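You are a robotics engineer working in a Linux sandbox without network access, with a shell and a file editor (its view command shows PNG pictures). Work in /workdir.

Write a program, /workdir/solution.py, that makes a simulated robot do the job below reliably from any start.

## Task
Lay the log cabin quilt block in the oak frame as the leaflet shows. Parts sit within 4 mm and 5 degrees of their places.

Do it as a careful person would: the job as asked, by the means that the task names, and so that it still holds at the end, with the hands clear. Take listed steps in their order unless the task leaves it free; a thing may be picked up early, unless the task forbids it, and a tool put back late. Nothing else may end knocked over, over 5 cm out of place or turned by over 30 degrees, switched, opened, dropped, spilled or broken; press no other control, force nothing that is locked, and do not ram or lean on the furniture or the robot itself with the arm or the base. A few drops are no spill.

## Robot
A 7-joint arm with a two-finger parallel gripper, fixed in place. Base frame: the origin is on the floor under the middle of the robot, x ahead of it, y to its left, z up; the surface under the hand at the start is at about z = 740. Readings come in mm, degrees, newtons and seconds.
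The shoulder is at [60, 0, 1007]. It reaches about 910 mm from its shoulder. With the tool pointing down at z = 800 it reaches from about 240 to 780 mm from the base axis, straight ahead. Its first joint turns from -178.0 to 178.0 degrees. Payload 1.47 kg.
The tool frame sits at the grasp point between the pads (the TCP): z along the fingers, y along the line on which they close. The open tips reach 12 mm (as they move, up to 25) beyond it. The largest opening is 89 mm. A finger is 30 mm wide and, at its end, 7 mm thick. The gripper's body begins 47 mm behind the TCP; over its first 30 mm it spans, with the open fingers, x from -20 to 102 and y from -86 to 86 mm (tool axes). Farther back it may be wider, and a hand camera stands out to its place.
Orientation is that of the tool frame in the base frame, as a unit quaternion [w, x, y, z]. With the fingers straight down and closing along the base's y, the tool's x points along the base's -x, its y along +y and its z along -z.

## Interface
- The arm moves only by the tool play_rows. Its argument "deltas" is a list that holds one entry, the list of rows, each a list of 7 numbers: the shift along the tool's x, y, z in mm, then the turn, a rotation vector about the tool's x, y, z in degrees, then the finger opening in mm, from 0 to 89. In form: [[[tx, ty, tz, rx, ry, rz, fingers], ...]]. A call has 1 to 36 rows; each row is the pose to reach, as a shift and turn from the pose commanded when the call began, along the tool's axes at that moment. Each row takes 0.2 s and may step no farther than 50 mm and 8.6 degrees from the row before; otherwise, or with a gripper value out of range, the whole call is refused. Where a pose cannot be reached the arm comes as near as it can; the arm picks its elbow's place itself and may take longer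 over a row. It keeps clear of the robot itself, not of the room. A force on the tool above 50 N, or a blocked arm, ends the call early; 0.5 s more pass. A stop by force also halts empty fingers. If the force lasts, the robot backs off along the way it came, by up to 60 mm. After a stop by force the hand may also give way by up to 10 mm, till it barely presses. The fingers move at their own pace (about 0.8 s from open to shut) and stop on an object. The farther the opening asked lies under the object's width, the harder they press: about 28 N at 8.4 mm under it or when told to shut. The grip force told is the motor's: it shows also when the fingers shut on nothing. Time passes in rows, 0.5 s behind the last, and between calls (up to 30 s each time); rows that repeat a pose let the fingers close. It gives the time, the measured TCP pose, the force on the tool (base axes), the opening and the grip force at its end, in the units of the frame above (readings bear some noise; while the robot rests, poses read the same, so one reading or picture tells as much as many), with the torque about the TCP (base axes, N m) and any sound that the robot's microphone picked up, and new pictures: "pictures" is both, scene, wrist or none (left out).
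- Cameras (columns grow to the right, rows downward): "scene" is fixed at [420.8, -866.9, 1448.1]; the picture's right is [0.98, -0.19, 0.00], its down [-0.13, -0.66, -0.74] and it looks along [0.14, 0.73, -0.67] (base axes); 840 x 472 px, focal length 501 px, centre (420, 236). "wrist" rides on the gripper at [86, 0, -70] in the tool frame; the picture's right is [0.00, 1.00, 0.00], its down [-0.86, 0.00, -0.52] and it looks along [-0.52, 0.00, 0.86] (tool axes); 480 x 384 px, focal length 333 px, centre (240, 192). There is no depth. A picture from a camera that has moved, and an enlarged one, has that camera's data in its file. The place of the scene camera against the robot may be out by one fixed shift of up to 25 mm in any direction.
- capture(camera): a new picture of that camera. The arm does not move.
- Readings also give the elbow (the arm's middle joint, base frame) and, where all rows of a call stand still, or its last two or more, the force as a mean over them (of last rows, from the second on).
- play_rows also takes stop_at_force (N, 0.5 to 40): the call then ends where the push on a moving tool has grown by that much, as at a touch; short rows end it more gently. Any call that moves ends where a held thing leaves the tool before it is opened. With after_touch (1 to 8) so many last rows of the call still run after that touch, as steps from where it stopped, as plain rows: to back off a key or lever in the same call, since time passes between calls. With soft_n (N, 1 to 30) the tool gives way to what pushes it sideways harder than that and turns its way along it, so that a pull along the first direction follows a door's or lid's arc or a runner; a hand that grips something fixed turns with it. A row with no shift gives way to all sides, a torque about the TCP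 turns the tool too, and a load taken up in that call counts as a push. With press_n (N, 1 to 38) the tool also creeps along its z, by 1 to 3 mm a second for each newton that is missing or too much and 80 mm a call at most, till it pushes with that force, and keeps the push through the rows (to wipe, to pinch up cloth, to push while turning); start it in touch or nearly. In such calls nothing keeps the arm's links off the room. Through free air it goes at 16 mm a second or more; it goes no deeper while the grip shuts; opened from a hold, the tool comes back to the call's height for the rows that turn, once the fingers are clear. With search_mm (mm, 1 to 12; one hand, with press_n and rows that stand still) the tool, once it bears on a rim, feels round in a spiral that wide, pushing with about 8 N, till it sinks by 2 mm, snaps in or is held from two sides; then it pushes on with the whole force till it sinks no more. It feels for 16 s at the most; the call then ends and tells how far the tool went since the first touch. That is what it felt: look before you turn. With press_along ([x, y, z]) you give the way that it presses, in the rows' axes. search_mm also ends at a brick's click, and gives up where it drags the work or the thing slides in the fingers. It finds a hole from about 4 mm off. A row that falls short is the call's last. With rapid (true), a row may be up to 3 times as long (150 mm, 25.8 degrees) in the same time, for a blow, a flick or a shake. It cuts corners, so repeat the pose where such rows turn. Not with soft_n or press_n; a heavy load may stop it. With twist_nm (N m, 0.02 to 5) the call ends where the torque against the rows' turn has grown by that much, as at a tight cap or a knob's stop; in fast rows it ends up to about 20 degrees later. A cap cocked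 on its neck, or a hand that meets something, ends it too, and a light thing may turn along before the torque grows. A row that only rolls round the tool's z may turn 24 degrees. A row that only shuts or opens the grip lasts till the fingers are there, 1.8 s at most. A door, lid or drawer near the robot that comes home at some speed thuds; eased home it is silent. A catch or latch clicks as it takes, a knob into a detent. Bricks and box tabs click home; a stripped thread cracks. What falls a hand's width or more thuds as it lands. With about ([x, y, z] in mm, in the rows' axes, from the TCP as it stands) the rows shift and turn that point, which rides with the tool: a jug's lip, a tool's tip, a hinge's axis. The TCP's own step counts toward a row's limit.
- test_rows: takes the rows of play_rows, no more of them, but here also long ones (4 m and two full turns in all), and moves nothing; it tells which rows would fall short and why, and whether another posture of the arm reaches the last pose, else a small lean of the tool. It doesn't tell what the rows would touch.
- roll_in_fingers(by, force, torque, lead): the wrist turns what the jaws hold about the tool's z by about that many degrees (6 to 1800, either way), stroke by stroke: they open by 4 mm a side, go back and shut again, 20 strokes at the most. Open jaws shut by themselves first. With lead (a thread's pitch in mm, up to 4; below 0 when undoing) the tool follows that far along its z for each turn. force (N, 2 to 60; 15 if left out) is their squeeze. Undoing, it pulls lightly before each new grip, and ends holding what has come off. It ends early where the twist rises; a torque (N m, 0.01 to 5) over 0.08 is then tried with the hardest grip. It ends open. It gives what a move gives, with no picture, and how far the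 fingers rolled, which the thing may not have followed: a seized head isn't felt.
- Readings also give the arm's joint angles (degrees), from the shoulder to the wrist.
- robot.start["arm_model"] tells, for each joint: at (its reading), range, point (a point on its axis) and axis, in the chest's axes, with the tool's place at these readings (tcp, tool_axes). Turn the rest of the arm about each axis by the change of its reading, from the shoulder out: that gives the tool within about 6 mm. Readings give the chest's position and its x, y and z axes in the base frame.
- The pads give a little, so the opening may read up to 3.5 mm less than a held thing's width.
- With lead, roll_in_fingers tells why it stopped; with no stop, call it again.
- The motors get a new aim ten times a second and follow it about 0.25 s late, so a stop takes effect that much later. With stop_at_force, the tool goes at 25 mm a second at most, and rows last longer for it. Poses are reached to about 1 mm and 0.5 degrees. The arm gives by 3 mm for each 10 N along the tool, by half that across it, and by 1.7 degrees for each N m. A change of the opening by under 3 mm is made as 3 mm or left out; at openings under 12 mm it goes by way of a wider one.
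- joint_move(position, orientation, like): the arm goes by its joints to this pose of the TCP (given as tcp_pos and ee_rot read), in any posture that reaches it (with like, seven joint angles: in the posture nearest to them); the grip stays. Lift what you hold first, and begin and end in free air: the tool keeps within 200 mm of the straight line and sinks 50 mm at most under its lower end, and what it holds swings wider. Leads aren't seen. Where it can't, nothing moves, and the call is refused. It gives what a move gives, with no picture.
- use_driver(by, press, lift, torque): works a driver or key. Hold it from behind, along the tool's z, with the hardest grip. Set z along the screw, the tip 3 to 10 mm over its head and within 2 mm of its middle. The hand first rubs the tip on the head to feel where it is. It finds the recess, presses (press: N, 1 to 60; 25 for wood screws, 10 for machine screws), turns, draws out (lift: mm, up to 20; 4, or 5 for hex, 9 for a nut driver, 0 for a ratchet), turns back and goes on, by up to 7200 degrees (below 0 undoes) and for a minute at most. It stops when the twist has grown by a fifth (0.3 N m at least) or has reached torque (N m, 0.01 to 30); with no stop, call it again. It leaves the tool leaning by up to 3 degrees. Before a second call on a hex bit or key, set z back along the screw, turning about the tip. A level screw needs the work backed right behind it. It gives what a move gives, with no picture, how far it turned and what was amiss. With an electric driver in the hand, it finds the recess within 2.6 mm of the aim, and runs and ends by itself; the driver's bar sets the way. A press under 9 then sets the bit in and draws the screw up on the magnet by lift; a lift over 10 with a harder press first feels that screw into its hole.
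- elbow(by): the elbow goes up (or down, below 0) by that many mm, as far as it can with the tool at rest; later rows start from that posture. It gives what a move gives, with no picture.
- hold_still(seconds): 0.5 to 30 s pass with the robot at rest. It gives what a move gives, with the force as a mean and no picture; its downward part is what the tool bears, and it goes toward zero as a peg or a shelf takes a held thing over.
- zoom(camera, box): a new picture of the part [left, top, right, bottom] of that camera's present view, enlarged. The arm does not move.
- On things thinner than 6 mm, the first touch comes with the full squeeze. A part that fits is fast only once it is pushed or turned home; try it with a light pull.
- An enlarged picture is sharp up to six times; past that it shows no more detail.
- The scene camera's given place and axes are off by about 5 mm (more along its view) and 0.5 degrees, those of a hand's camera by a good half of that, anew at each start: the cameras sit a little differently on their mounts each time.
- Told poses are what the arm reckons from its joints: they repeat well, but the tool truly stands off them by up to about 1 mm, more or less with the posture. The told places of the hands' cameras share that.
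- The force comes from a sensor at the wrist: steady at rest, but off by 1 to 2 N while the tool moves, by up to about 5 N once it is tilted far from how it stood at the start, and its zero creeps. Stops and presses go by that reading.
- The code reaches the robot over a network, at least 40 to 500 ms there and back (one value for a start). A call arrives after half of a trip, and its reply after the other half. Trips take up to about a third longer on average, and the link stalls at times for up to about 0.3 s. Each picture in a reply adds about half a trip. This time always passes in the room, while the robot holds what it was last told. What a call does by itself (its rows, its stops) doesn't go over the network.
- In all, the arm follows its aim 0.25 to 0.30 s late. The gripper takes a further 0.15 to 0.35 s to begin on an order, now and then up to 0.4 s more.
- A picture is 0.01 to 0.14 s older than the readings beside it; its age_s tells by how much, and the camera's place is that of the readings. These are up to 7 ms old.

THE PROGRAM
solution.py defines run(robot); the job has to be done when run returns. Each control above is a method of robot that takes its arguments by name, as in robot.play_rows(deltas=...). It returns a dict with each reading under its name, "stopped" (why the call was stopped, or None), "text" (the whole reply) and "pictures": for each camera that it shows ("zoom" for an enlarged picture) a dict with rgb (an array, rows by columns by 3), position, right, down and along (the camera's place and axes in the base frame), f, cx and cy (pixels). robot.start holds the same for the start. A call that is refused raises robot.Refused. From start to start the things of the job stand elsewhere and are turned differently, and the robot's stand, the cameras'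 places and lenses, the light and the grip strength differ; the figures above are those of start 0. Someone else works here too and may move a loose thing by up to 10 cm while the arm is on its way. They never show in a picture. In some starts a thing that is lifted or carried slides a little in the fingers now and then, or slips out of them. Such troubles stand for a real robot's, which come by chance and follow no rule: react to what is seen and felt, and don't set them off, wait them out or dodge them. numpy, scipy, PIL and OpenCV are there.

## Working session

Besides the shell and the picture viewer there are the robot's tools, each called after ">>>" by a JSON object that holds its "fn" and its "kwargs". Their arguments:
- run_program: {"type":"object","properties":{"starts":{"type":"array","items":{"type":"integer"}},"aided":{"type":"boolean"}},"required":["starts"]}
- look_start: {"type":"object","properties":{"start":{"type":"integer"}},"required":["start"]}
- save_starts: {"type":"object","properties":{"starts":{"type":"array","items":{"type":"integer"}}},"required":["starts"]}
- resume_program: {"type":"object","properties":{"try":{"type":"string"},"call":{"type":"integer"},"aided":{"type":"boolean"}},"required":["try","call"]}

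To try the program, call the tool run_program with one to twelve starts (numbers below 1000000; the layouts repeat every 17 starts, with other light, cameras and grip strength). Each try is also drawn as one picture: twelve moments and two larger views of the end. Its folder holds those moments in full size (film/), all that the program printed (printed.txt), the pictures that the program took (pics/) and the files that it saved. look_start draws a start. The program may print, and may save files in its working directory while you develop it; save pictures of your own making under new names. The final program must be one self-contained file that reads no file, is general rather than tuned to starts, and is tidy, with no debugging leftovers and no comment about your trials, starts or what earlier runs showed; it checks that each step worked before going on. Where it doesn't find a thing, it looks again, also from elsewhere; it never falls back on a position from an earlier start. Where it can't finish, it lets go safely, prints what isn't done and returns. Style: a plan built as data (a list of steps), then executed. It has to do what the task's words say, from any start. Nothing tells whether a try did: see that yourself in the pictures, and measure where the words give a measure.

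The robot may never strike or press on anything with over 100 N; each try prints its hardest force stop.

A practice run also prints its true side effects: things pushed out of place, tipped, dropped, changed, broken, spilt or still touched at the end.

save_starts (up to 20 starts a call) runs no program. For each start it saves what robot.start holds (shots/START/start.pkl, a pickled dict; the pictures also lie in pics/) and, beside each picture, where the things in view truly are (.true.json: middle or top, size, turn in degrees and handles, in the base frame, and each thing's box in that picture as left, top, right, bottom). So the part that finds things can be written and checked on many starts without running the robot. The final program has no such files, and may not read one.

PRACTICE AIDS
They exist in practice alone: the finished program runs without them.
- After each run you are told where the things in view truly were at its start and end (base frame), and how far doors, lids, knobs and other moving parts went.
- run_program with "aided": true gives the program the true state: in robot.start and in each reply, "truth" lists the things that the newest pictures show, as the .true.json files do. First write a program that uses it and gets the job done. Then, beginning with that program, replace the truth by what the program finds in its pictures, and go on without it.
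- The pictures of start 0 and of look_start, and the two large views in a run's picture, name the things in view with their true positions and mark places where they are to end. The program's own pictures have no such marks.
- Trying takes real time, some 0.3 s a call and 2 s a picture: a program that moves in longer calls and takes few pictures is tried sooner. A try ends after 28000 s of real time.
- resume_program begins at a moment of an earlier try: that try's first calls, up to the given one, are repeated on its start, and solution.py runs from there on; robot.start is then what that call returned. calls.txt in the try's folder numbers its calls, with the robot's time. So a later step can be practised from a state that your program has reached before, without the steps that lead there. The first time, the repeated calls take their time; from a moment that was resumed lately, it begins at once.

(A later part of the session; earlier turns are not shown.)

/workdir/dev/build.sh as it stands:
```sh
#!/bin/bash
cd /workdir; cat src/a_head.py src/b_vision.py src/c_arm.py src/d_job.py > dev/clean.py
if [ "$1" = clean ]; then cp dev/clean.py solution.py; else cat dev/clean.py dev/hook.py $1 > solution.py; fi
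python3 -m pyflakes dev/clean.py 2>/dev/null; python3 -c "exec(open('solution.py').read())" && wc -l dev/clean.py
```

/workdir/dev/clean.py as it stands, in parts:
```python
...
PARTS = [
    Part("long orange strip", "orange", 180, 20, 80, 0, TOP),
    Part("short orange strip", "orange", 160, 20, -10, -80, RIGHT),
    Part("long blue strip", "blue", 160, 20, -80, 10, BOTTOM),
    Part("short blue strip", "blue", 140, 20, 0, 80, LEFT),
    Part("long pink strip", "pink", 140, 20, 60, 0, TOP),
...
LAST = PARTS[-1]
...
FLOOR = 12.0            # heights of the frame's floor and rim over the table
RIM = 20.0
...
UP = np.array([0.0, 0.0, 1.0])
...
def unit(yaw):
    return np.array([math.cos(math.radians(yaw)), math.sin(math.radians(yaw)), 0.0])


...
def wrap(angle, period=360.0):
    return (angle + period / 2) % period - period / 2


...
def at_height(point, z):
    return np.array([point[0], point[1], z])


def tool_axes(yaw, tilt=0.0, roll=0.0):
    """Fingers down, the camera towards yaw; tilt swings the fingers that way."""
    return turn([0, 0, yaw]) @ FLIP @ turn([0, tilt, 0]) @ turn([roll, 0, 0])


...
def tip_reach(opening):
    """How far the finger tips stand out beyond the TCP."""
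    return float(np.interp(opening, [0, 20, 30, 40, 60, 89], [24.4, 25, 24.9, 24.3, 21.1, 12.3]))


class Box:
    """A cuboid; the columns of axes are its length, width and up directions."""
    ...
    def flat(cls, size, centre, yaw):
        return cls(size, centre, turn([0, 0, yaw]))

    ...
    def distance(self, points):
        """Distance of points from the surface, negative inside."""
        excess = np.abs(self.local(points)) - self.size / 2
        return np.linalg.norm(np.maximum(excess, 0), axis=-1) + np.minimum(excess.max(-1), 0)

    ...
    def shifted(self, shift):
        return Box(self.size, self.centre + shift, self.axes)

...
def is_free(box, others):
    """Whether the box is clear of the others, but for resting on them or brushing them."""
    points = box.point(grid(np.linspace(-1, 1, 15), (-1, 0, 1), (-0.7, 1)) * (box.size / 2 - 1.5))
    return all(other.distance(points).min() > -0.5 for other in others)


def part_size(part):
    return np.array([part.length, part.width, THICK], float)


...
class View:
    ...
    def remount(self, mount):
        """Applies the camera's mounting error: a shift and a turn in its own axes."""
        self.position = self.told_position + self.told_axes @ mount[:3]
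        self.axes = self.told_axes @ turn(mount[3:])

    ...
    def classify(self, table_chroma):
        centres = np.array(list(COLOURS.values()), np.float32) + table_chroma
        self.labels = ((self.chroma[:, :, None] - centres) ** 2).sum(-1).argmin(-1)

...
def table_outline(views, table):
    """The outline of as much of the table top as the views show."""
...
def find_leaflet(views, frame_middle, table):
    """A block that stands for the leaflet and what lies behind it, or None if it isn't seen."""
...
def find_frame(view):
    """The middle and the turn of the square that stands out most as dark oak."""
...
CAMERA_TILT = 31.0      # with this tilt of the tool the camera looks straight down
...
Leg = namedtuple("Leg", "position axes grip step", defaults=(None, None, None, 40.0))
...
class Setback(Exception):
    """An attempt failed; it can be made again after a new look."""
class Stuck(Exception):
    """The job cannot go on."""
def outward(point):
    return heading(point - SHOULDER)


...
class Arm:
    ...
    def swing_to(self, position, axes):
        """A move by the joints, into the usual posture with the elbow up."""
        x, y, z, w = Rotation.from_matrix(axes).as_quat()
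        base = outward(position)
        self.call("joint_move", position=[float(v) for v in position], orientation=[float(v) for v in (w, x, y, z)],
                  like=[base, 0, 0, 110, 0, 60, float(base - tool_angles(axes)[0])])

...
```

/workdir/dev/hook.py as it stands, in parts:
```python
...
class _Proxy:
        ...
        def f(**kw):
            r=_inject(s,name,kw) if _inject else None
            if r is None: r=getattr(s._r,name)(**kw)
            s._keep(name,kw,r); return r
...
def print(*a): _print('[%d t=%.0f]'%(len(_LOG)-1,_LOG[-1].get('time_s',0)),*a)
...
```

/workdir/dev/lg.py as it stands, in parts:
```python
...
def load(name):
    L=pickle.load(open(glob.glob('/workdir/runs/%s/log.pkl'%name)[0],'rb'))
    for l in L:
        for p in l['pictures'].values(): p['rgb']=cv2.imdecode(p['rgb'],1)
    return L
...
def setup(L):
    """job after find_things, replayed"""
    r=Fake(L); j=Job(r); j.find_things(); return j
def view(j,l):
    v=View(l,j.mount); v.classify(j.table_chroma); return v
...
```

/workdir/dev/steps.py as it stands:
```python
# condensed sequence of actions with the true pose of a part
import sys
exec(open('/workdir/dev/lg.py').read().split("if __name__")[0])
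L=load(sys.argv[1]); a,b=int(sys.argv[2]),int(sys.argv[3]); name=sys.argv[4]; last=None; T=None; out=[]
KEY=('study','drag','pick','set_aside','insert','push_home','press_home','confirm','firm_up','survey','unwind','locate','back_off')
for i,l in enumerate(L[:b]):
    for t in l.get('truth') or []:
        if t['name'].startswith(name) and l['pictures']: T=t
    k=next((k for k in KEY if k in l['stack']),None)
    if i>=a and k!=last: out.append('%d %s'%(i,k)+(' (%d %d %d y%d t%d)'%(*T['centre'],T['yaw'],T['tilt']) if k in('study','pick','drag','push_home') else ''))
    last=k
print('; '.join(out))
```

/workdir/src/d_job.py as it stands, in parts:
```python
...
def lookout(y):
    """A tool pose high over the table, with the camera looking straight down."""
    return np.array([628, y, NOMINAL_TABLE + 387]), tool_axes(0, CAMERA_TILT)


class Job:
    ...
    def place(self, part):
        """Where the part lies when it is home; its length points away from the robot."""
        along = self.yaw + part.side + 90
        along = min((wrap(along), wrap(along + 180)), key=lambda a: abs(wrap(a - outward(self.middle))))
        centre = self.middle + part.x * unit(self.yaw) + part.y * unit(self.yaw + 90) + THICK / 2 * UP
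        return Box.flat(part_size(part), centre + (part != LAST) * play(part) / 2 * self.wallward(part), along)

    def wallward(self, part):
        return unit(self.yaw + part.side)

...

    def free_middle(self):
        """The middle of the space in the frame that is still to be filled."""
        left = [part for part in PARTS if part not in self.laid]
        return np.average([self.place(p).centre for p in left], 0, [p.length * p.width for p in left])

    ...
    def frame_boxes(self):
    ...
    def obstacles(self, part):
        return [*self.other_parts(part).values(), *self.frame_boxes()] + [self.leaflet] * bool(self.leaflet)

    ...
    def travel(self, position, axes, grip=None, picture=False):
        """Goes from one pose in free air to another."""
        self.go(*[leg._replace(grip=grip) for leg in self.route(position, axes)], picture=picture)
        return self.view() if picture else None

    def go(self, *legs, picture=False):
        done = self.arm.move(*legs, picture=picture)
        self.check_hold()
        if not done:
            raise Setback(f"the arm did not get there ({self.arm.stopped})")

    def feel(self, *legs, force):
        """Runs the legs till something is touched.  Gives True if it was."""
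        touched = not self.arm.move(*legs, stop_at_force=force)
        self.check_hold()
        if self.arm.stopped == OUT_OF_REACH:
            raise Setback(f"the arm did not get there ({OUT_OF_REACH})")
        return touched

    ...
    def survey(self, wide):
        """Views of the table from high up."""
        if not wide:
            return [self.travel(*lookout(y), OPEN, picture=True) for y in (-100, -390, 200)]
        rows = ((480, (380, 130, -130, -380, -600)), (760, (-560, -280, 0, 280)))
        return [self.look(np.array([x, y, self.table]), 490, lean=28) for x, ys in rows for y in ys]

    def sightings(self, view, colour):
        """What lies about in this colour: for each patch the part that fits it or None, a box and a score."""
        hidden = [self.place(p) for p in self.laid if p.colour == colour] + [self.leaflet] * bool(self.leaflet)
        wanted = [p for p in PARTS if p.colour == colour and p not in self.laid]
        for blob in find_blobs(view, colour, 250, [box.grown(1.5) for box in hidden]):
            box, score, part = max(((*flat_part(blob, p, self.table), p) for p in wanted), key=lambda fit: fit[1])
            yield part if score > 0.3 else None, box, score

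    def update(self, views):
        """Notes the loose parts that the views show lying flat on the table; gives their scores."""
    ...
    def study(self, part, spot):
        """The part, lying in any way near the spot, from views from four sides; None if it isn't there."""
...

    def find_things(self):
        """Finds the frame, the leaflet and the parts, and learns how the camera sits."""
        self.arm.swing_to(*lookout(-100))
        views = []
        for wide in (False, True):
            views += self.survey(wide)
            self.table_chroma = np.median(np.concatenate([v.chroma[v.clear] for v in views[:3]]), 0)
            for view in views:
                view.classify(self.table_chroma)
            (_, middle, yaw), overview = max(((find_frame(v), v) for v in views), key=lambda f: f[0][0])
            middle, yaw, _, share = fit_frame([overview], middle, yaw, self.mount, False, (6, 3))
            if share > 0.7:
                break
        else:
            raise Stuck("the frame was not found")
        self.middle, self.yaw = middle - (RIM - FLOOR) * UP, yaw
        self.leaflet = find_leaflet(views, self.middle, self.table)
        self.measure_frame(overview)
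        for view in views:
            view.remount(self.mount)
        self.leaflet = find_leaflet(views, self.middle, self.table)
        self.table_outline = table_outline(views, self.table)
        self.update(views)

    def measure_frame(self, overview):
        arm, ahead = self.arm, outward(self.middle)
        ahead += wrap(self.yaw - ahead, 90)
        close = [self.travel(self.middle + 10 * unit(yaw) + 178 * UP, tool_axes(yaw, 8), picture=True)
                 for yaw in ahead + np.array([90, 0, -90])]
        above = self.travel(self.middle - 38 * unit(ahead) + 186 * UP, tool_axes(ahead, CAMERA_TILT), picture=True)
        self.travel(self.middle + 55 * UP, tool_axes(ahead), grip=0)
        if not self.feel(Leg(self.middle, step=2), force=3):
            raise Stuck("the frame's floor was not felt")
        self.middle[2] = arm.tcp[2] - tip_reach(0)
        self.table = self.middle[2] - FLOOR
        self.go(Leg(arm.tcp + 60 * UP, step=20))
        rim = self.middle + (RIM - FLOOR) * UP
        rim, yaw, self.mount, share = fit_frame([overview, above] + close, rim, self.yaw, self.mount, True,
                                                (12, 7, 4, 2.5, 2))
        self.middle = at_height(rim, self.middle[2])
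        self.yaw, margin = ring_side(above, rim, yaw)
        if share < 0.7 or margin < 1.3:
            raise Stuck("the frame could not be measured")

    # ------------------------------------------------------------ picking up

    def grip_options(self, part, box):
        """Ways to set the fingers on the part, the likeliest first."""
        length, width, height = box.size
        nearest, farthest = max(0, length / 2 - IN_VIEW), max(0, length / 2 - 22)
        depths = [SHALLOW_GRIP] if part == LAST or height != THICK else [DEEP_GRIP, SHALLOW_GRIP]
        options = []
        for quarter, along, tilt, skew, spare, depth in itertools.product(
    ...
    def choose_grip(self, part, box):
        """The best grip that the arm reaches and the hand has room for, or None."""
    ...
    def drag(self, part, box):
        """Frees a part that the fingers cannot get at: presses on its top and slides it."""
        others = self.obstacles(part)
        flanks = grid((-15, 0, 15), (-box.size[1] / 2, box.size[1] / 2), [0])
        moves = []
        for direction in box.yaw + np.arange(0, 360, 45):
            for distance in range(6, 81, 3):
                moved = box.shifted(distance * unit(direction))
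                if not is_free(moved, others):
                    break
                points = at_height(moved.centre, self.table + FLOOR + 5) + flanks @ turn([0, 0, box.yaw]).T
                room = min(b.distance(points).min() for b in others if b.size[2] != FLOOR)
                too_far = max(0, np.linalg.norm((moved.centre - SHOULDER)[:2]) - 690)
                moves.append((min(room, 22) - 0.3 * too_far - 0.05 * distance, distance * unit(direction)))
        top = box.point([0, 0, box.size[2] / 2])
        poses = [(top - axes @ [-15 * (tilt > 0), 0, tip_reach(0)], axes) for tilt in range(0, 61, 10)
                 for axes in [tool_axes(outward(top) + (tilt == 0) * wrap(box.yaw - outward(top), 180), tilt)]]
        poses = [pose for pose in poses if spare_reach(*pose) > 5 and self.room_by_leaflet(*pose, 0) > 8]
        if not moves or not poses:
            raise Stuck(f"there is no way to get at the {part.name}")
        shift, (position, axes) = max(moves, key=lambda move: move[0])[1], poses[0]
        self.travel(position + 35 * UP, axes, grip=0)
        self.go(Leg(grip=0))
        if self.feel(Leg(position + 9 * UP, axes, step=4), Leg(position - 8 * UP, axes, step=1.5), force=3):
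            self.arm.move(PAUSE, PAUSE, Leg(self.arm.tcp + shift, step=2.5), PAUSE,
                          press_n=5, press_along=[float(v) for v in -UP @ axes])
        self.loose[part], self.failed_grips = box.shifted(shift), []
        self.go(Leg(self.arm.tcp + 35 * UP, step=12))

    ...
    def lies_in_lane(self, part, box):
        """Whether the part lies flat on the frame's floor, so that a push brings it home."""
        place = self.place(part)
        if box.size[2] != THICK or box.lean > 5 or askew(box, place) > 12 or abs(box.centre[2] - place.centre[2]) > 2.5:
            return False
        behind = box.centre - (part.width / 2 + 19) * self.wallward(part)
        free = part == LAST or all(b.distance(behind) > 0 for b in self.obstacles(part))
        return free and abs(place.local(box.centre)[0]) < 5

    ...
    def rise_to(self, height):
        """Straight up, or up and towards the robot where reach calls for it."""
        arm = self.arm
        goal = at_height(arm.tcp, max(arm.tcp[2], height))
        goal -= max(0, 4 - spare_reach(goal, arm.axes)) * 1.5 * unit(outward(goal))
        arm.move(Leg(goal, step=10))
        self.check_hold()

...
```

View /tmp/a.png

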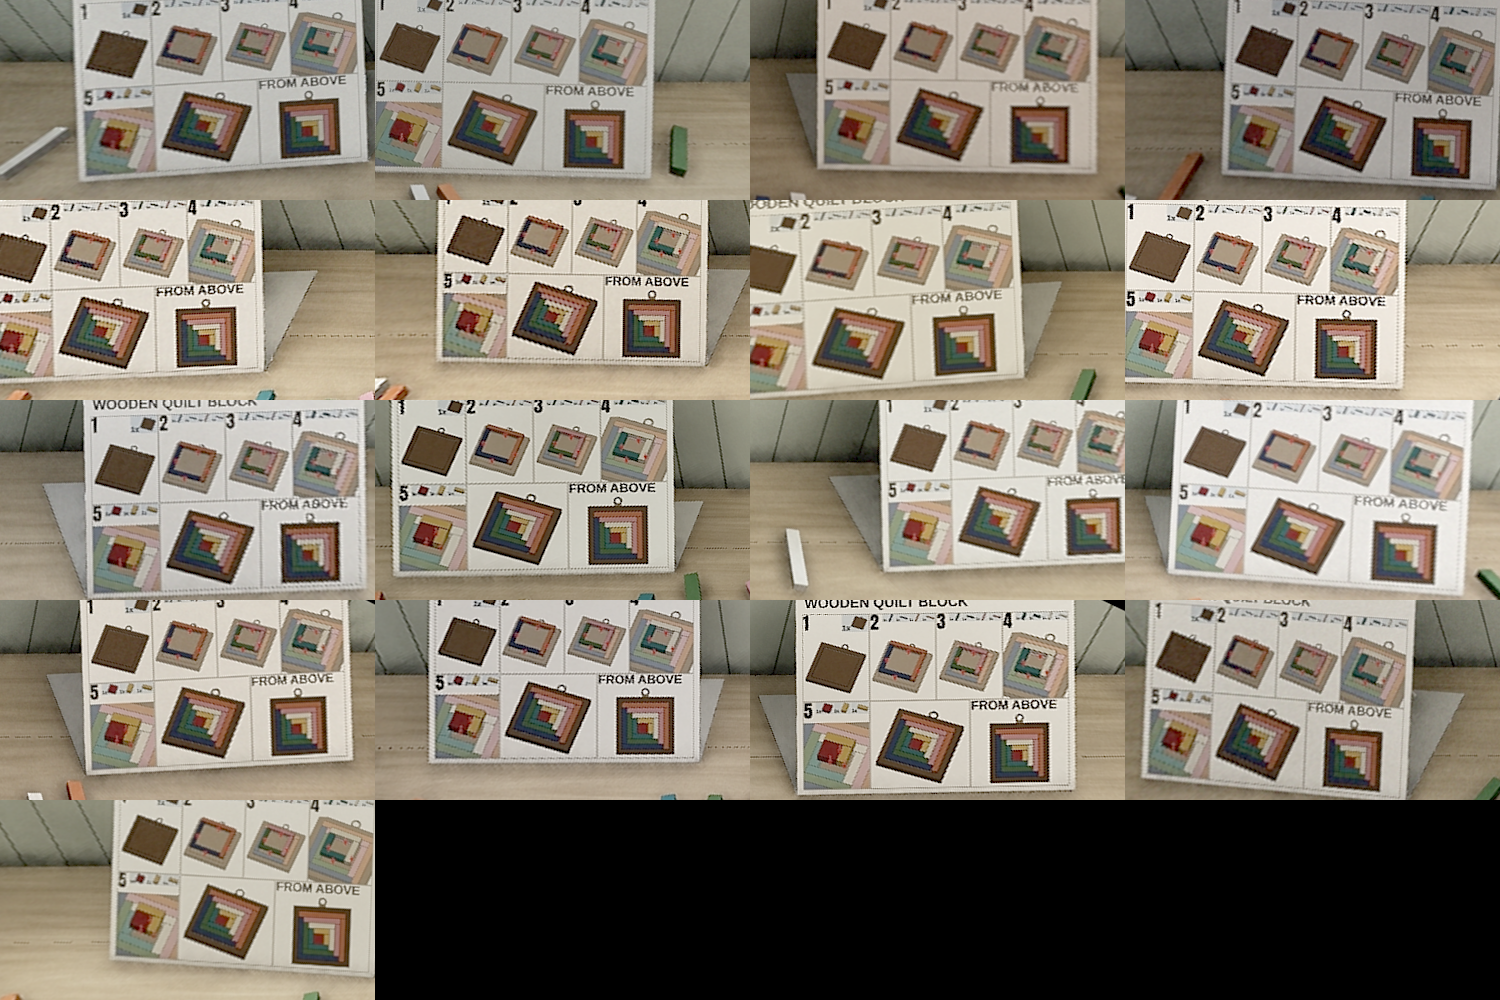

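```bash
cd /workdir; cat > dev/x_drag.py <<'E'

# practice only: some strips are first laid against the opposite wall, and one grip is refused
_lay=Job.lay; _place=Job.place; _choose=Job.choose_grip; _wall=Job.wallward; _state={'wrong':None,'refuse':{PARTS[0],PARTS[1]}}
def _wrong(s,part):
    c=s.free_middle(); b=_place(s,part); w=_wall(s,part); return b.shifted(2*((c-b.centre)@w)*w)
Job.place=lambda s,p: (lambda: (_state.__setitem__('wrong',None),_wrong(s,p),_state.__setitem__('wrong',p))[1])() if p==_state['wrong'] and 'free_middle' not in (_sys._getframe(1).f_code.co_name,_sys._getframe(2).f_code.co_name) else _place(s,p)
Job.wallward=lambda s,p: -_wall(s,p) if p==_state['wrong'] and _sys._getframe(1).f_code.co_name!='place' else _wall(s,p)
def _choose2(s,part,box):
    if part in _state['refuse']: _state['refuse'].discard(part); print('refusing grip for',part.name); return None
    return _choose(s,part,box)
Job.choose_grip=_choose2
def _lay2(s,part):
    if PARTS.index(part) in WRONG:
        _state['wrong']=part; _lay(s,part); s.loose[part]=s.place(part); _state['wrong']=None; s.laid.remove(part); print('laid wrongly',part.name)
    _lay(s,part)
Job.lay=_lay2
WRONG=(2,4,7,10,12,13)
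E
dev/build.sh dev/x_drag.py
```

```text
1402 dev/clean.py
```

>>> {"fn": "run_program", "kwargs": {"starts": [12,14], "aided": true}}

```text
start 12: the program ran to its end; ended at 214 s after 95 calls; force stops 0; side effects: none; picture: runs/020_start12/film.png
truly, at the start (base frame, mm): red square middle [478.0, -491.0, 748.0], turned -23.0 degrees; short yellow strip middle [475.0, 117.0, 748.0], turned 29.0 degrees; long yellow strip middle [449.0, -403.0, 748.0], turned 10.0 degrees; short teal strip middle [443.0, 28.0, 748.0], turned 26.0 degrees; long teal strip middle [699.0, -279.0, 748.0], turned 17.0 degrees; short white strip middle [777.0, 310.0, 748.0], turned -1.0 degrees; long white strip middle [750.0, 155.0, 748.0], turned 0.0 degrees; short green strip middle [575.0, 309.0, 748.0], turned -27.0 degrees; long green strip middle [726.0, -353.0, 748.0], turned -7.0 degrees; short pink strip middle [572.0, -357.0, 748.0], turned -11.0 degrees; long pink strip middle [806.0, -412.0, 748.0], turned -12.0 degrees; short blue strip middle [591.0, 143.0, 748.0], turned 2.0 degrees; long blue strip middle [684.0, 209.0, 748.0], turned 14.0 degrees; short orange strip middle [563.0, -288.0, 748.0], turned 16.0 degrees; long orange strip middle [729.0, 97.0, 748.0], turned -4.0 degrees; oak frame middle [648.0, -100.0, 750.0], turned -90.0 degrees
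truly, at the end (base frame, mm): short yellow strip middle [475.0, 117.0, 748.0], turned 29.0 degrees; long yellow strip middle [449.0, -403.0, 748.0], turned 10.0 degrees; short teal strip middle [443.0, 28.0, 748.0], turned 26.0 degrees; long teal strip middle [699.0, -279.0, 748.0], turned 17.0 degrees; short white strip middle [777.0, 310.0, 748.0], turned -1.0 degrees; long white strip middle [750.0, 155.0, 748.0], turned 0.0 degrees; short green strip middle [575.0, 309.0, 748.0], turned -27.0 degrees; short pink strip middle [572.0, -357.0, 748.0], turned -11.0 degrees; short blue strip middle [591.0, 143.0, 748.0], turned 2.0 degrees; long blue strip middle [671.0, -91.0, 760.0], turned -90.0 degrees; short orange strip middle [621.0, -181.0, 760.0], turned 0.0 degrees; long orange strip middle [711.0, -100.0, 760.0], turned -90.0 degrees; oak frame middle [649.0, -101.0, 750.0], turned -90.0 degrees; leaflet middle [943.0, -138.0, 873.0], turned -87.0 degrees
[12 t=36] refusing grip for long orange strip
[38 t=87] refusing grip for short orange strip
[83 t=179] laid wrongly long blue strip
[94 t=210] Stopped: there is no way to get at the long blue strip. Not done: lay the long blue strip; lay the short blue strip; lay the long pink strip; lay the short pink strip; lay the long green strip; lay the short green strip; lay the long white strip; lay the short white strip; lay the long teal strip; lay the short teal strip; lay the long yellow strip; lay the short yellow strip; lay the red square; check the block

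start 14: the program ran to its end; ended at 254 s after 106 calls; force stops 0; side effects: none; picture: runs/020_start14/film.png
truly, at the start (base frame, mm): red square middle [535.0, -524.0, 748.0], turned 3.0 degrees; short yellow strip middle [474.0, 229.0, 748.0], turned 4.0 degrees; long yellow strip middle [483.0, -404.0, 748.0], turned 2.0 degrees; short teal strip middle [563.0, 57.0, 748.0], turned -11.0 degrees; long teal strip middle [695.0, -277.0, 748.0], turned -38.0 degrees; short white strip middle [817.0, 287.0, 748.0], turned -34.0 degrees; long white strip middle [731.0, 175.0, 748.0], turned 4.0 degrees; short green strip middle [501.0, 295.0, 748.0], turned 10.0 degrees; long green strip middle [731.0, -370.0, 748.0], turned 14.0 degrees; short pink strip middle [482.0, -346.0, 748.0], turned -1.0 degrees; long pink strip middle [730.0, -448.0, 748.0], turned -24.0 degrees; short blue strip middle [518.0, 152.0, 748.0], turned -11.0 degrees; long blue strip middle [668.0, 230.0, 748.0], turned 0.0 degrees; short orange strip middle [533.0, -307.0, 748.0], turned 2.0 degrees; long orange strip middle [727.0, 87.0, 748.0], turned 21.0 degrees; oak frame middle [648.0, -100.0, 750.0], turned -90.0 degrees
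truly, at the end (base frame, mm): red square middle [535.0, -524.0, 748.0], turned 3.0 degrees; short yellow strip middle [474.0, 229.0, 748.0], turned 4.0 degrees; long yellow strip middle [483.0, -404.0, 748.0], turned 2.0 degrees; short teal strip middle [563.0, 57.0, 748.0], turned -11.0 degrees; long teal strip middle [695.0, -277.0, 748.0], turned -38.0 degrees; short white strip middle [817.0, 287.0, 748.0], turned -34.0 degrees; long white strip middle [731.0, 175.0, 748.0], turned 4.0 degrees; short green strip middle [501.0, 295.0, 748.0], turned 10.0 degrees; short pink strip middle [482.0, -346.0, 748.0], turned -1.0 degrees; short blue strip middle [518.0, 152.0, 748.0], turned -11.0 degrees; long blue strip middle [670.0, -91.0, 760.0], turned -88.0 degrees; short orange strip middle [621.0, -182.0, 760.0], turned 0.0 degrees; long orange strip middle [711.0, -101.0, 760.0], turned -90.0 degrees; oak frame middle [649.0, -101.0, 750.0], turned -90.0 degrees; leaflet middle [935.0, -70.0, 873.0], turned -89.0 degrees
[12 t=39] refusing grip for long orange strip
[49 t=119] refusing grip for short orange strip
[94 t=217] laid wrongly long blue strip
[105 t=251] Stopped: there is no way to get at the long blue strip. Not done: lay the long blue strip; lay the short blue strip; lay the long pink strip; lay the short pink strip; lay the long green strip; lay the short green strip; lay the long white strip; lay the short white strip; lay the long teal strip; lay the short teal strip; lay the long yellow strip; lay the short yellow strip; lay the red square; check the block
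```

```bash
cd /workdir; python3 dev/steps.py 020_start12 12 95 "long blue" | cut -c1-700; python3 dev/lg.py 020_start12 12 20 "long orange" | cut -c1-130;python3 dev/lg.py 020_start12 84 95 "long blue" | cut -c1-130; cat > dev/vd.py <<'E'
exec(open('/workdir/dev/lg.py').read().split("if __name__")[0])
L=load('020_start12'); j=setup(L); j.laid=PARTS[:2]; part=PARTS[2]
for p in j.laid: del j.loose[p]
box=Box.flat(part_size(part),[671,-91,760],-90); print(j.choose_grip(part,box))
it=iter([view(j,L[i]) for i in range(91,95)]); j.look=lambda *a,**k:next(it); b=j.study(part,box.centre); print(b.centre,b.yaw,b.lean,b.size,j.choose_grip(part,b))
print([ (o.centre.round(),is_free(b,[o])) for o in j.obstacles(part) if not is_free(b,[o])])
E
python3 dev/vd.py
```

```text
12 locate; 13 drag (684 209 748 y14 t0); 18 locate; 19 pick (684 209 748 y14 t0); 24 insert; 31 push_home (684 209 748 y14 t0); 36 confirm; 38 locate; 39 drag (684 209 748 y14 t0); 44 locate; 45 pick (684 209 748 y14 t0); 50 insert; 57 push_home (684 209 748 y14 t0); 62 confirm; 64 locate; 65 pick (684 209 748 y14 t0); 70 insert; 77 push_home (684 210 748 y14 t0); 82 confirm; 84 locate; 85 study (692 -91 760 y-90 t0); 89 drag (692 -91 760 y-90 t0); 94 locate
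12 travel/go 7 P 720.6 95.7 907.5 8.2 20.2 0.2 F 0.0 -0.1 0.0 w 88.8  729.0 97.0 748.0 -4.0 0
13 travel/go 4  727.2 96.4 815.0 -4.4 -0.1 0.1 F 0.0 0.2 0.3 w 0.0 
14 drag/go 1  726.4 96.6 814.5 -4.2 -0.1 -0.0 F -0.1 -0.1 -0.2 w 0.0 
15 drag/feel 19  728.2 97.0 779.8 -4.2 -0.1 -0.0 F -0.5 -0.3 0.4 w 0.0 TOUCH
16 attempt/drag 6  734.5 97.1 779.9 -4.1 -0.0 0.1 F -2.3 0.5 5.1 w 0.0 
17 drag/go 3  734.2 96.6 810.1 -4.2 -0.2 -0.0 F -0.4 0.0 -0.4 w 0.0 
18 travel/go 5 P 723.7 95.8 906.7 8.5 20.3 -0.1 F -0.3 0.2 -0.3 w 88.8  735.0 97.0 748.0 -4.0 0
19 travel/go 5 P 755.1 95.7 830.1 -4.1 -0.3 0.1 F -0.1 -0.1 -0.4 w 70.0  735.0 97.0 748.0 -4.0 0
84 travel/go 4 P 701.3 -88.7 906.2 -7.9 20.1 0.1 F 0.0 0.3 -0.1 w 88.4  692.0 -91.0 760.0 -90.0 0
85 travel/go 3 P 647.5 -81.2 885.3 -8.0 31.9 0.1 F -0.1 -0.1 0.1 w 88.4  692.0 -91.0 760.0 -90.0 0
86 travel/go 16 P 679.0 -50.5 886.8 87.1 -0.5 -3.8 F 0.1 0.3 0.0 w 88.4  692.0 -91.0 760.0 -90.0 0
87 travel/go 15 P 722.1 -91.8 887.1 -7.7 0.1 -0.3 F -0.2 0.1 0.0 w 88.4  692.0 -91.0 760.0 -90.0 0
88 travel/go 15 P 669.7 -118.9 885.9 -103.0 -0.7 3.6 F 0.0 0.2 0.0 w 88.4  692.0 -91.0 760.0 -90.0 0
89 travel/go 2  690.8 -92.2 827.1 -90.6 0.2 0.3 F -0.1 0.1 -0.1 w 0.0 
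90 drag/go 1  690.8 -92.2 827.3 -90.6 0.2 0.3 F -0.3 0.1 0.1 w 0.0 
91 drag/feel 19  690.8 -91.3 791.7 -90.2 -0.0 0.2 F -0.3 0.2 0.5 w 0.0 TOUCH
92 attempt/drag 13  668.2 -91.0 791.8 -90.2 -0.0 0.2 F 1.9 0.1 3.7 w 0.0 
93 drag/go 3  666.3 -91.5 823.0 -90.2 -0.1 -0.2 F 0.1 0.2 -0.2 w 0.0 
94 travel/go 14 P 657.1 -89.6 906.3 -8.7 20.2 -0.1 F 0.2 0.1 0.1 w 88.8  671.0 -91.0 760.0 -90.0 0
Grip(cost=np.float64(13.666074496634444), position=array([671., -79., 781.]), axes=array([[-9.9579925e-17,  1.0000000e+00,  0.0000000e+00],
       [ 1.0000000e+00,  9.9579925e-17,  0.0000000e+00],
       [ 0.0000000e+00,  0.0000000e+00, -1.0000000e+00]]), opening=np.float64(28.0), direct=True)Traceback (most recent call last):
  File "/workdir/dev/vd.py", line 5, in <module>
    it=iter([view(j,L[i]) for i in range(91,95)]); j.look=lambda *a,**k:next(it); b=j.study(part,box.centre); print(b.centre,b.yaw,b.lean,b.size,j.choose_grip(part,b))
             ~~~~^^^^^^^^
  File "<string>", line 40, in view
  File "<string>", line 206, in __init__
KeyError: 'wrist'
```

```bash
cd /workdir; python3 - <<'E'
s=open('src/d_job.py').read()
s=s.replace("            yield part if score > 0.3 else None, box, score\n","            yield part if score > 0.3 and is_free(box, self.frame_boxes()) else None, box, score\n")
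s=s.replace('''raise Stuck(f"there is no way to get at the {part.name}")''','''raise Setback("there is no way to get at it")''')
s=s.replace('''        """What lies about in this colour: for each patch the part that fits it or None, a box and a score."""''','''        """For each patch of the colour: the part that fits it, flat on the table, or None; a box; a score."""''')
open('src/d_job.py','w').write(s)
E
sed -i "s/'refuse':{PARTS\[0\],PARTS\[1\]}/'refuse':{PARTS[9]}/" dev/x_drag.py; dev/build.sh dev/x_drag.py
```

```text
1402 dev/clean.py
```

>>> {"fn": "run_program", "kwargs": {"starts": [12,14], "aided": true}}

```text
start 12: the program ran to its end; ended at 1360 s after 591 calls; force stops 0; side effects: none; picture: runs/021_start12/film.png
truly, at the start (base frame, mm): red square middle [478.0, -491.0, 748.0], turned -23.0 degrees; short yellow strip middle [475.0, 117.0, 748.0], turned 29.0 degrees; long yellow strip middle [449.0, -403.0, 748.0], turned 10.0 degrees; short teal strip middle [443.0, 28.0, 748.0], turned 26.0 degrees; long teal strip middle [699.0, -279.0, 748.0], turned 17.0 degrees; short white strip middle [777.0, 310.0, 748.0], turned -1.0 degrees; long white strip middle [750.0, 155.0, 748.0], turned 0.0 degrees; short green strip middle [575.0, 309.0, 748.0], turned -27.0 degrees; long green strip middle [726.0, -353.0, 748.0], turned -7.0 degrees; short pink strip middle [572.0, -357.0, 748.0], turned -11.0 degrees; long pink strip middle [806.0, -412.0, 748.0], turned -12.0 degrees; short blue strip middle [591.0, 143.0, 748.0], turned 2.0 degrees; long blue strip middle [684.0, 209.0, 748.0], turned 14.0 degrees; short orange strip middle [563.0, -288.0, 748.0], turned 16.0 degrees; long orange strip middle [729.0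, 97.0, 748.0], turned -4.0 degrees; oak frame middle [648.0, -100.0, 750.0], turned -90.0 degrees
truly, at the end (base frame, mm): red square middle [621.0, -90.0, 760.0], turned 0.0 degrees; short yellow strip middle [621.0, -122.0, 760.0], turned 0.0 degrees; long yellow strip middle [651.0, -102.0, 760.0], turned 90.0 degrees; short teal strip middle [631.0, -60.0, 760.0], turned 0.0 degrees; long teal strip middle [589.0, -91.0, 760.0], turned -90.0 degrees; short white strip middle [621.0, -142.0, 760.0], turned 0.0 degrees; long white strip middle [671.0, -102.0, 760.0], turned -90.0 degrees; short green strip middle [631.0, -40.0, 760.0], turned 0.0 degrees; long green strip middle [570.0, -91.0, 760.0], turned -90.0 degrees; short pink strip middle [621.0, -162.0, 760.0], turned 0.0 degrees; long pink strip middle [691.0, -101.0, 760.0], turned -90.0 degrees; short blue strip middle [631.0, -20.0, 760.0], turned 0.0 degrees; long blue strip middle [550.0, -91.0, 760.0], turned 90.0 degrees; short orange strip middle [620.0, -181.0, 760.0], turned 0.0 degrees; long orange strip middle [711.0, -101.0, 760.0], turned -90.0 degrees; oak frame middle [648.0, -101.0, 750.0], turned -90.0 degrees
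[71 t=157] laid wrongly long blue strip
[158 t=353] laid wrongly long pink strip
[166 t=372] long pink strip: the fingers met something behind it; trying again
[261 t=590] laid wrongly short green strip
[327 t=742] refusing grip for short white strip
[372 t=844] laid wrongly long teal strip
[434 t=990] laid wrongly long yellow strip
[500 t=1141] laid wrongly short yellow strip
[591 t=1360] The block is laid.

start 14: the program ran to its end; ended at 1452 s after 583 calls; force stops 0; side effects: none; picture: runs/021_start14/film.png
truly, at the start (base frame, mm): red square middle [535.0, -524.0, 748.0], turned 3.0 degrees; short yellow strip middle [474.0, 229.0, 748.0], turned 4.0 degrees; long yellow strip middle [483.0, -404.0, 748.0], turned 2.0 degrees; short teal strip middle [563.0, 57.0, 748.0], turned -11.0 degrees; long teal strip middle [695.0, -277.0, 748.0], turned -38.0 degrees; short white strip middle [817.0, 287.0, 748.0], turned -34.0 degrees; long white strip middle [731.0, 175.0, 748.0], turned 4.0 degrees; short green strip middle [501.0, 295.0, 748.0], turned 10.0 degrees; long green strip middle [731.0, -370.0, 748.0], turned 14.0 degrees; short pink strip middle [482.0, -346.0, 748.0], turned -1.0 degrees; long pink strip middle [730.0, -448.0, 748.0], turned -24.0 degrees; short blue strip middle [518.0, 152.0, 748.0], turned -11.0 degrees; long blue strip middle [668.0, 230.0, 748.0], turned 0.0 degrees; short orange strip middle [533.0, -307.0, 748.0], turned 2.0 degrees; long orange strip middle [727.0, 87.0, 748.0], turned 21.0 degrees; oak frame middle [648.0, -100.0, 750.0], turned -90.0 degrees
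truly, at the end (base frame, mm): red square middle [619.0, -88.0, 760.0], turned 0.0 degrees; short yellow strip middle [622.0, -120.0, 760.0], turned 0.0 degrees; long yellow strip middle [652.0, -100.0, 760.0], turned -90.0 degrees; short teal strip middle [631.0, -58.0, 760.0], turned 0.0 degrees; long teal strip middle [590.0, -89.0, 760.0], turned -90.0 degrees; short white strip middle [621.0, -140.0, 760.0], turned 0.0 degrees; long white strip middle [671.0, -100.0, 760.0], turned -90.0 degrees; short green strip middle [631.0, -38.0, 760.0], turned 0.0 degrees; long green strip middle [570.0, -88.0, 760.0], turned -90.0 degrees; short pink strip middle [621.0, -160.0, 760.0], turned 0.0 degrees; long pink strip middle [691.0, -99.0, 760.0], turned -90.0 degrees; short blue strip middle [631.0, -19.0, 760.0], turned 0.0 degrees; long blue strip middle [550.0, -89.0, 760.0], turned -90.0 degrees; short orange strip middle [621.0, -180.0, 760.0], turned 0.0 degrees; long orange strip middle [711.0, -99.0, 760.0], turned -90.0 degrees; oak frame middle [648.0, -99.0, 750.0], turned -90.0 degrees
[71 t=170] laid wrongly long blue strip
[127 t=316] long pink strip: it is not where it was; trying again
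[152 t=377] laid wrongly long pink strip
[246 t=609] laid wrongly short green strip
[312 t=774] refusing grip for short white strip
[368 t=906] laid wrongly long teal strip
[430 t=1063] laid wrongly long yellow strip
[495 t=1223] laid wrongly short yellow strip
[583 t=1452] The block is laid.
```

```bash
cd /workdir; python3 - <<'E'
s=open('src/d_job.py').read()
old=s[s.index("        behind = box.centre - (part.width / 2 + 19)"):s.index("        return free and abs(place.local")]
s=s.replace(old,'''        behind = box.centre - np.outer(part.width / 2 + np.array([5, 12, 19]), self.wallward(part))
        free = part == LAST or all(b.distance(behind).min() > 0 for b in self.obstacles(part))
''')
open('src/d_job.py','w').write(s)
E
dev/build.sh; awk 'length>120{print FILENAME": "FNR": "length}' src/*.py; python3 - <<'E'
import ast,re
src=open('/workdir/dev/clean.py').read(); t=ast.parse(src); names=set()
for n in ast.walk(t):
    if isinstance(n,(ast.FunctionDef,ast.ClassDef)): names.add(n.name)
    if isinstance(n,ast.Name) and isinstance(n.ctx,ast.Store): names.add(n.id)
    if isinstance(n,ast.Attribute) and isinstance(n.ctx,ast.Store): names.add(n.attr)
    if isinstance(n,ast.alias): names.add(n.asname or n.name)
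    if isinstance(n,ast.arg): names.add(n.arg)
print('used once:',[x for x in names if len(re.findall(r'\b%s\b'%re.escape(x),src))<2])
E
cat > dev/mg.py <<'E'
import sys
exec(open('/workdir/dev/lg.py').read().split("if __name__")[0])
_ff,_rs=fit_frame,ring_side; out=[]
def fit_frame(*a): r=_ff(*a); out.append('%.2f'%r[3]); return r
def ring_side(*a): r=_rs(*a); out.append('ring %.2f yaw %.1f'%(r[1],r[0])); return r
for n in sys.argv[1:]:
    out.clear(); L=load(n); j=setup(L); print(n,*out,j.middle.round(1),'loose',len(j.loose),'leaflet',j.leaflet and j.leaflet.centre.round()[:2],'maxF %.0f'%max(np.linalg.norm(l['contact_force']) for l in L))
E
python3 dev/mg.py $(ls runs | grep ^019) 018_start10 018_start15 018_start16 021_start12 021_start14
```

```text
1402 dev/clean.py
used once: ['run']
019_start101 0.96 0.97 ring 5.27 yaw 0.6 [ 630.4 -100.6  752.3] loose 15 leaflet [1053. -218.] maxF 3
019_start102 0.96 0.97 ring 5.78 yaw 0.0 [ 630.7 -101.   752.3] loose 15 leaflet [1058. -141.] maxF 3
019_start103 0.96 0.94 ring 15.24 yaw 0.1 [ 630.7 -101.3  752.6] loose 14 leaflet [1033.   -0.] maxF 2
019_start104 0.98 0.97 ring 11.61 yaw 0.7 [ 629.5 -100.   753.1] loose 14 leaflet [1048. -117.] maxF 3
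019_start105 0.96 0.96 ring 18.98 yaw -0.3 [631.  -99.7 751.9] loose 15 leaflet [1047. -199.] maxF 2
019_start106 0.93 0.93 ring 14.69 yaw -0.6 [629.6 -99.8 751.5] loose 15 leaflet [1032.  -13.] maxF 2
019_start107 0.90 0.95 ring 15.32 yaw 0.2 [629.4 -99.5 751.8] loose 14 leaflet [1056.  -97.] maxF 2
019_start108 0.90 0.95 ring 11.14 yaw 0.2 [ 628.7 -101.5  751.9] loose 15 leaflet [1047.  -29.] maxF 2
019_start109 0.89 0.97 ring 12.39 yaw 0.0 [631.3 -99.6 752.3] loose 14 leaflet [1041.    4.] maxF 6
019_start110 0.95 0.97 ring 11.61 yaw -0.2 [631.5 -99.5 753. ] loose 14 leaflet [1030. -133.] maxF 4
018_start10 0.98 0.91 ring 16.17 yaw -0.4 [629.4 -98.8 752.3] loose 15 leaflet [1060. -198.] maxF 2
018_start15 0.95 0.96 ring 14.61 yaw -0.1 [ 630.7 -100.2  751.9] loose 15 leaflet [1050.  -78.] maxF 3
018_start16 0.92 0.97 ring 5.84 yaw -0.1 [629.9 -99.  752.2] loose 15 leaflet [1048. -270.] maxF 6
021_start12 0.91 0.95 ring 11.94 yaw -0.6 [629.1 -99.6 751.6] loose 15 leaflet [1050. -134.] maxF 6
021_start14 0.87 0.94 ring 9.77 yaw -0.4 [ 630.2 -100.5  751.7] loose 15 leaflet [1045.  -70.] maxF 7
```

```bash
cd /workdir; python3 - <<'E'
s=open('src/d_job.py').read()
old=s[s.index("    def find_things(self):"):s.index("    # ------------------------------------------------------------ picking up")]
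new='''    def find_things(self):
        """Finds the frame, the leaflet and the parts, and learns how the camera sits."""
        self.arm.swing_to(*lookout(-100))
        views = []
        for wide in (False, True):
            try:
                views += self.survey(wide)
                self.measure_frame(self.spot_frame(views))
                break
            except Setback as setback:
                print(f"frame: {setback}")
                self.rise_to(self.table + 150)
        else:
            raise Stuck("the frame was not found")
        for view in views:
            view.remount(self.mount)
        self.leaflet = find_leaflet(views, self.middle, self.table)
        self.table_outline = table_outline(views, self.table)
        self.update(views)

    def spot_frame(self, views):
        """Notes roughly where the frame and the leaflet are; gives the view that shows the frame best."""
        self.table_chroma = np.median(np.concatenate([view.chroma[view.clear] for view in views]), 0)
        for view in views:
            view.classify(self.table_chroma)
        (_, middle, yaw), overview = max(((find_frame(view), view) for view in views), key=lambda f: f[0][0])
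        middle, yaw, _, share = fit_frame([overview], middle, yaw, self.mount, False, (6, 3))
        if not share > 0.7:
            raise Setback("it does not show in the pictures")
        self.middle, self.yaw = middle - (RIM - FLOOR) * UP, yaw
        self.leaflet = find_leaflet(views, self.middle, self.table)
        return overview

    def measure_frame(self, overview):
        """Feels for the frame's floor, and fits its rim and the camera's mounting to close views."""
        arm, ahead = self.arm, outward(self.middle)
        ahead += wrap(self.yaw - ahead, 90)
        close = [self.travel(self.middle + 10 * unit(yaw) + 178 * UP, tool_axes(yaw, 8), picture=True)
                 for yaw in ahead + np.array([90, 0, -90])]
        above = self.travel(self.middle - 38 * unit(ahead) + 186 * UP, tool_axes(ahead, CAMERA_TILT), picture=True)
        self.travel(self.middle + 55 * UP, tool_axes(ahead), grip=0)
        if not self.feel(Leg(self.middle, step=2), force=3):
            raise Setback("its floor was not felt")
        floor = arm.tcp[2] - tip_reach(0)
        self.go(Leg(arm.tcp + 60 * UP, step=20))
        rim, yaw, mount, share = fit_frame([overview, above] + close, at_height(self.middle, floor + RIM - FLOOR),
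                                           self.yaw, self.mount, True, (12, 7, 4, 2.5, 2))
        yaw, margin = ring_side(above, rim, yaw)
        if not (share > 0.7 and margin > 1.3):
            raise Setback("its rim or its ring could not be made out")
        self.middle, self.yaw, self.table, self.mount = at_height(rim, floor), yaw, floor - FLOOR, mount

'''
s=s.replace(old,new)
open('src/d_job.py','w').write(s)
E
dev/build.sh; awk 'length>120{print FILENAME": "FNR": "length}' src/*.py; python3 dev/mg.py 019_start101 019_start110 018_start10
```

```text
1410 dev/clean.py
019_start101 0.96 0.97 ring 5.27 yaw 0.6 [ 630.4 -100.6  752.3] loose 15 leaflet [1053. -218.] maxF 3
019_start110 0.95 0.97 ring 11.61 yaw -0.2 [631.5 -99.5 753. ] loose 14 leaflet [1030. -133.] maxF 4
018_start10 0.98 0.91 ring 16.17 yaw -0.4 [629.4 -98.8 752.3] loose 15 leaflet [1060. -198.] maxF 2
```

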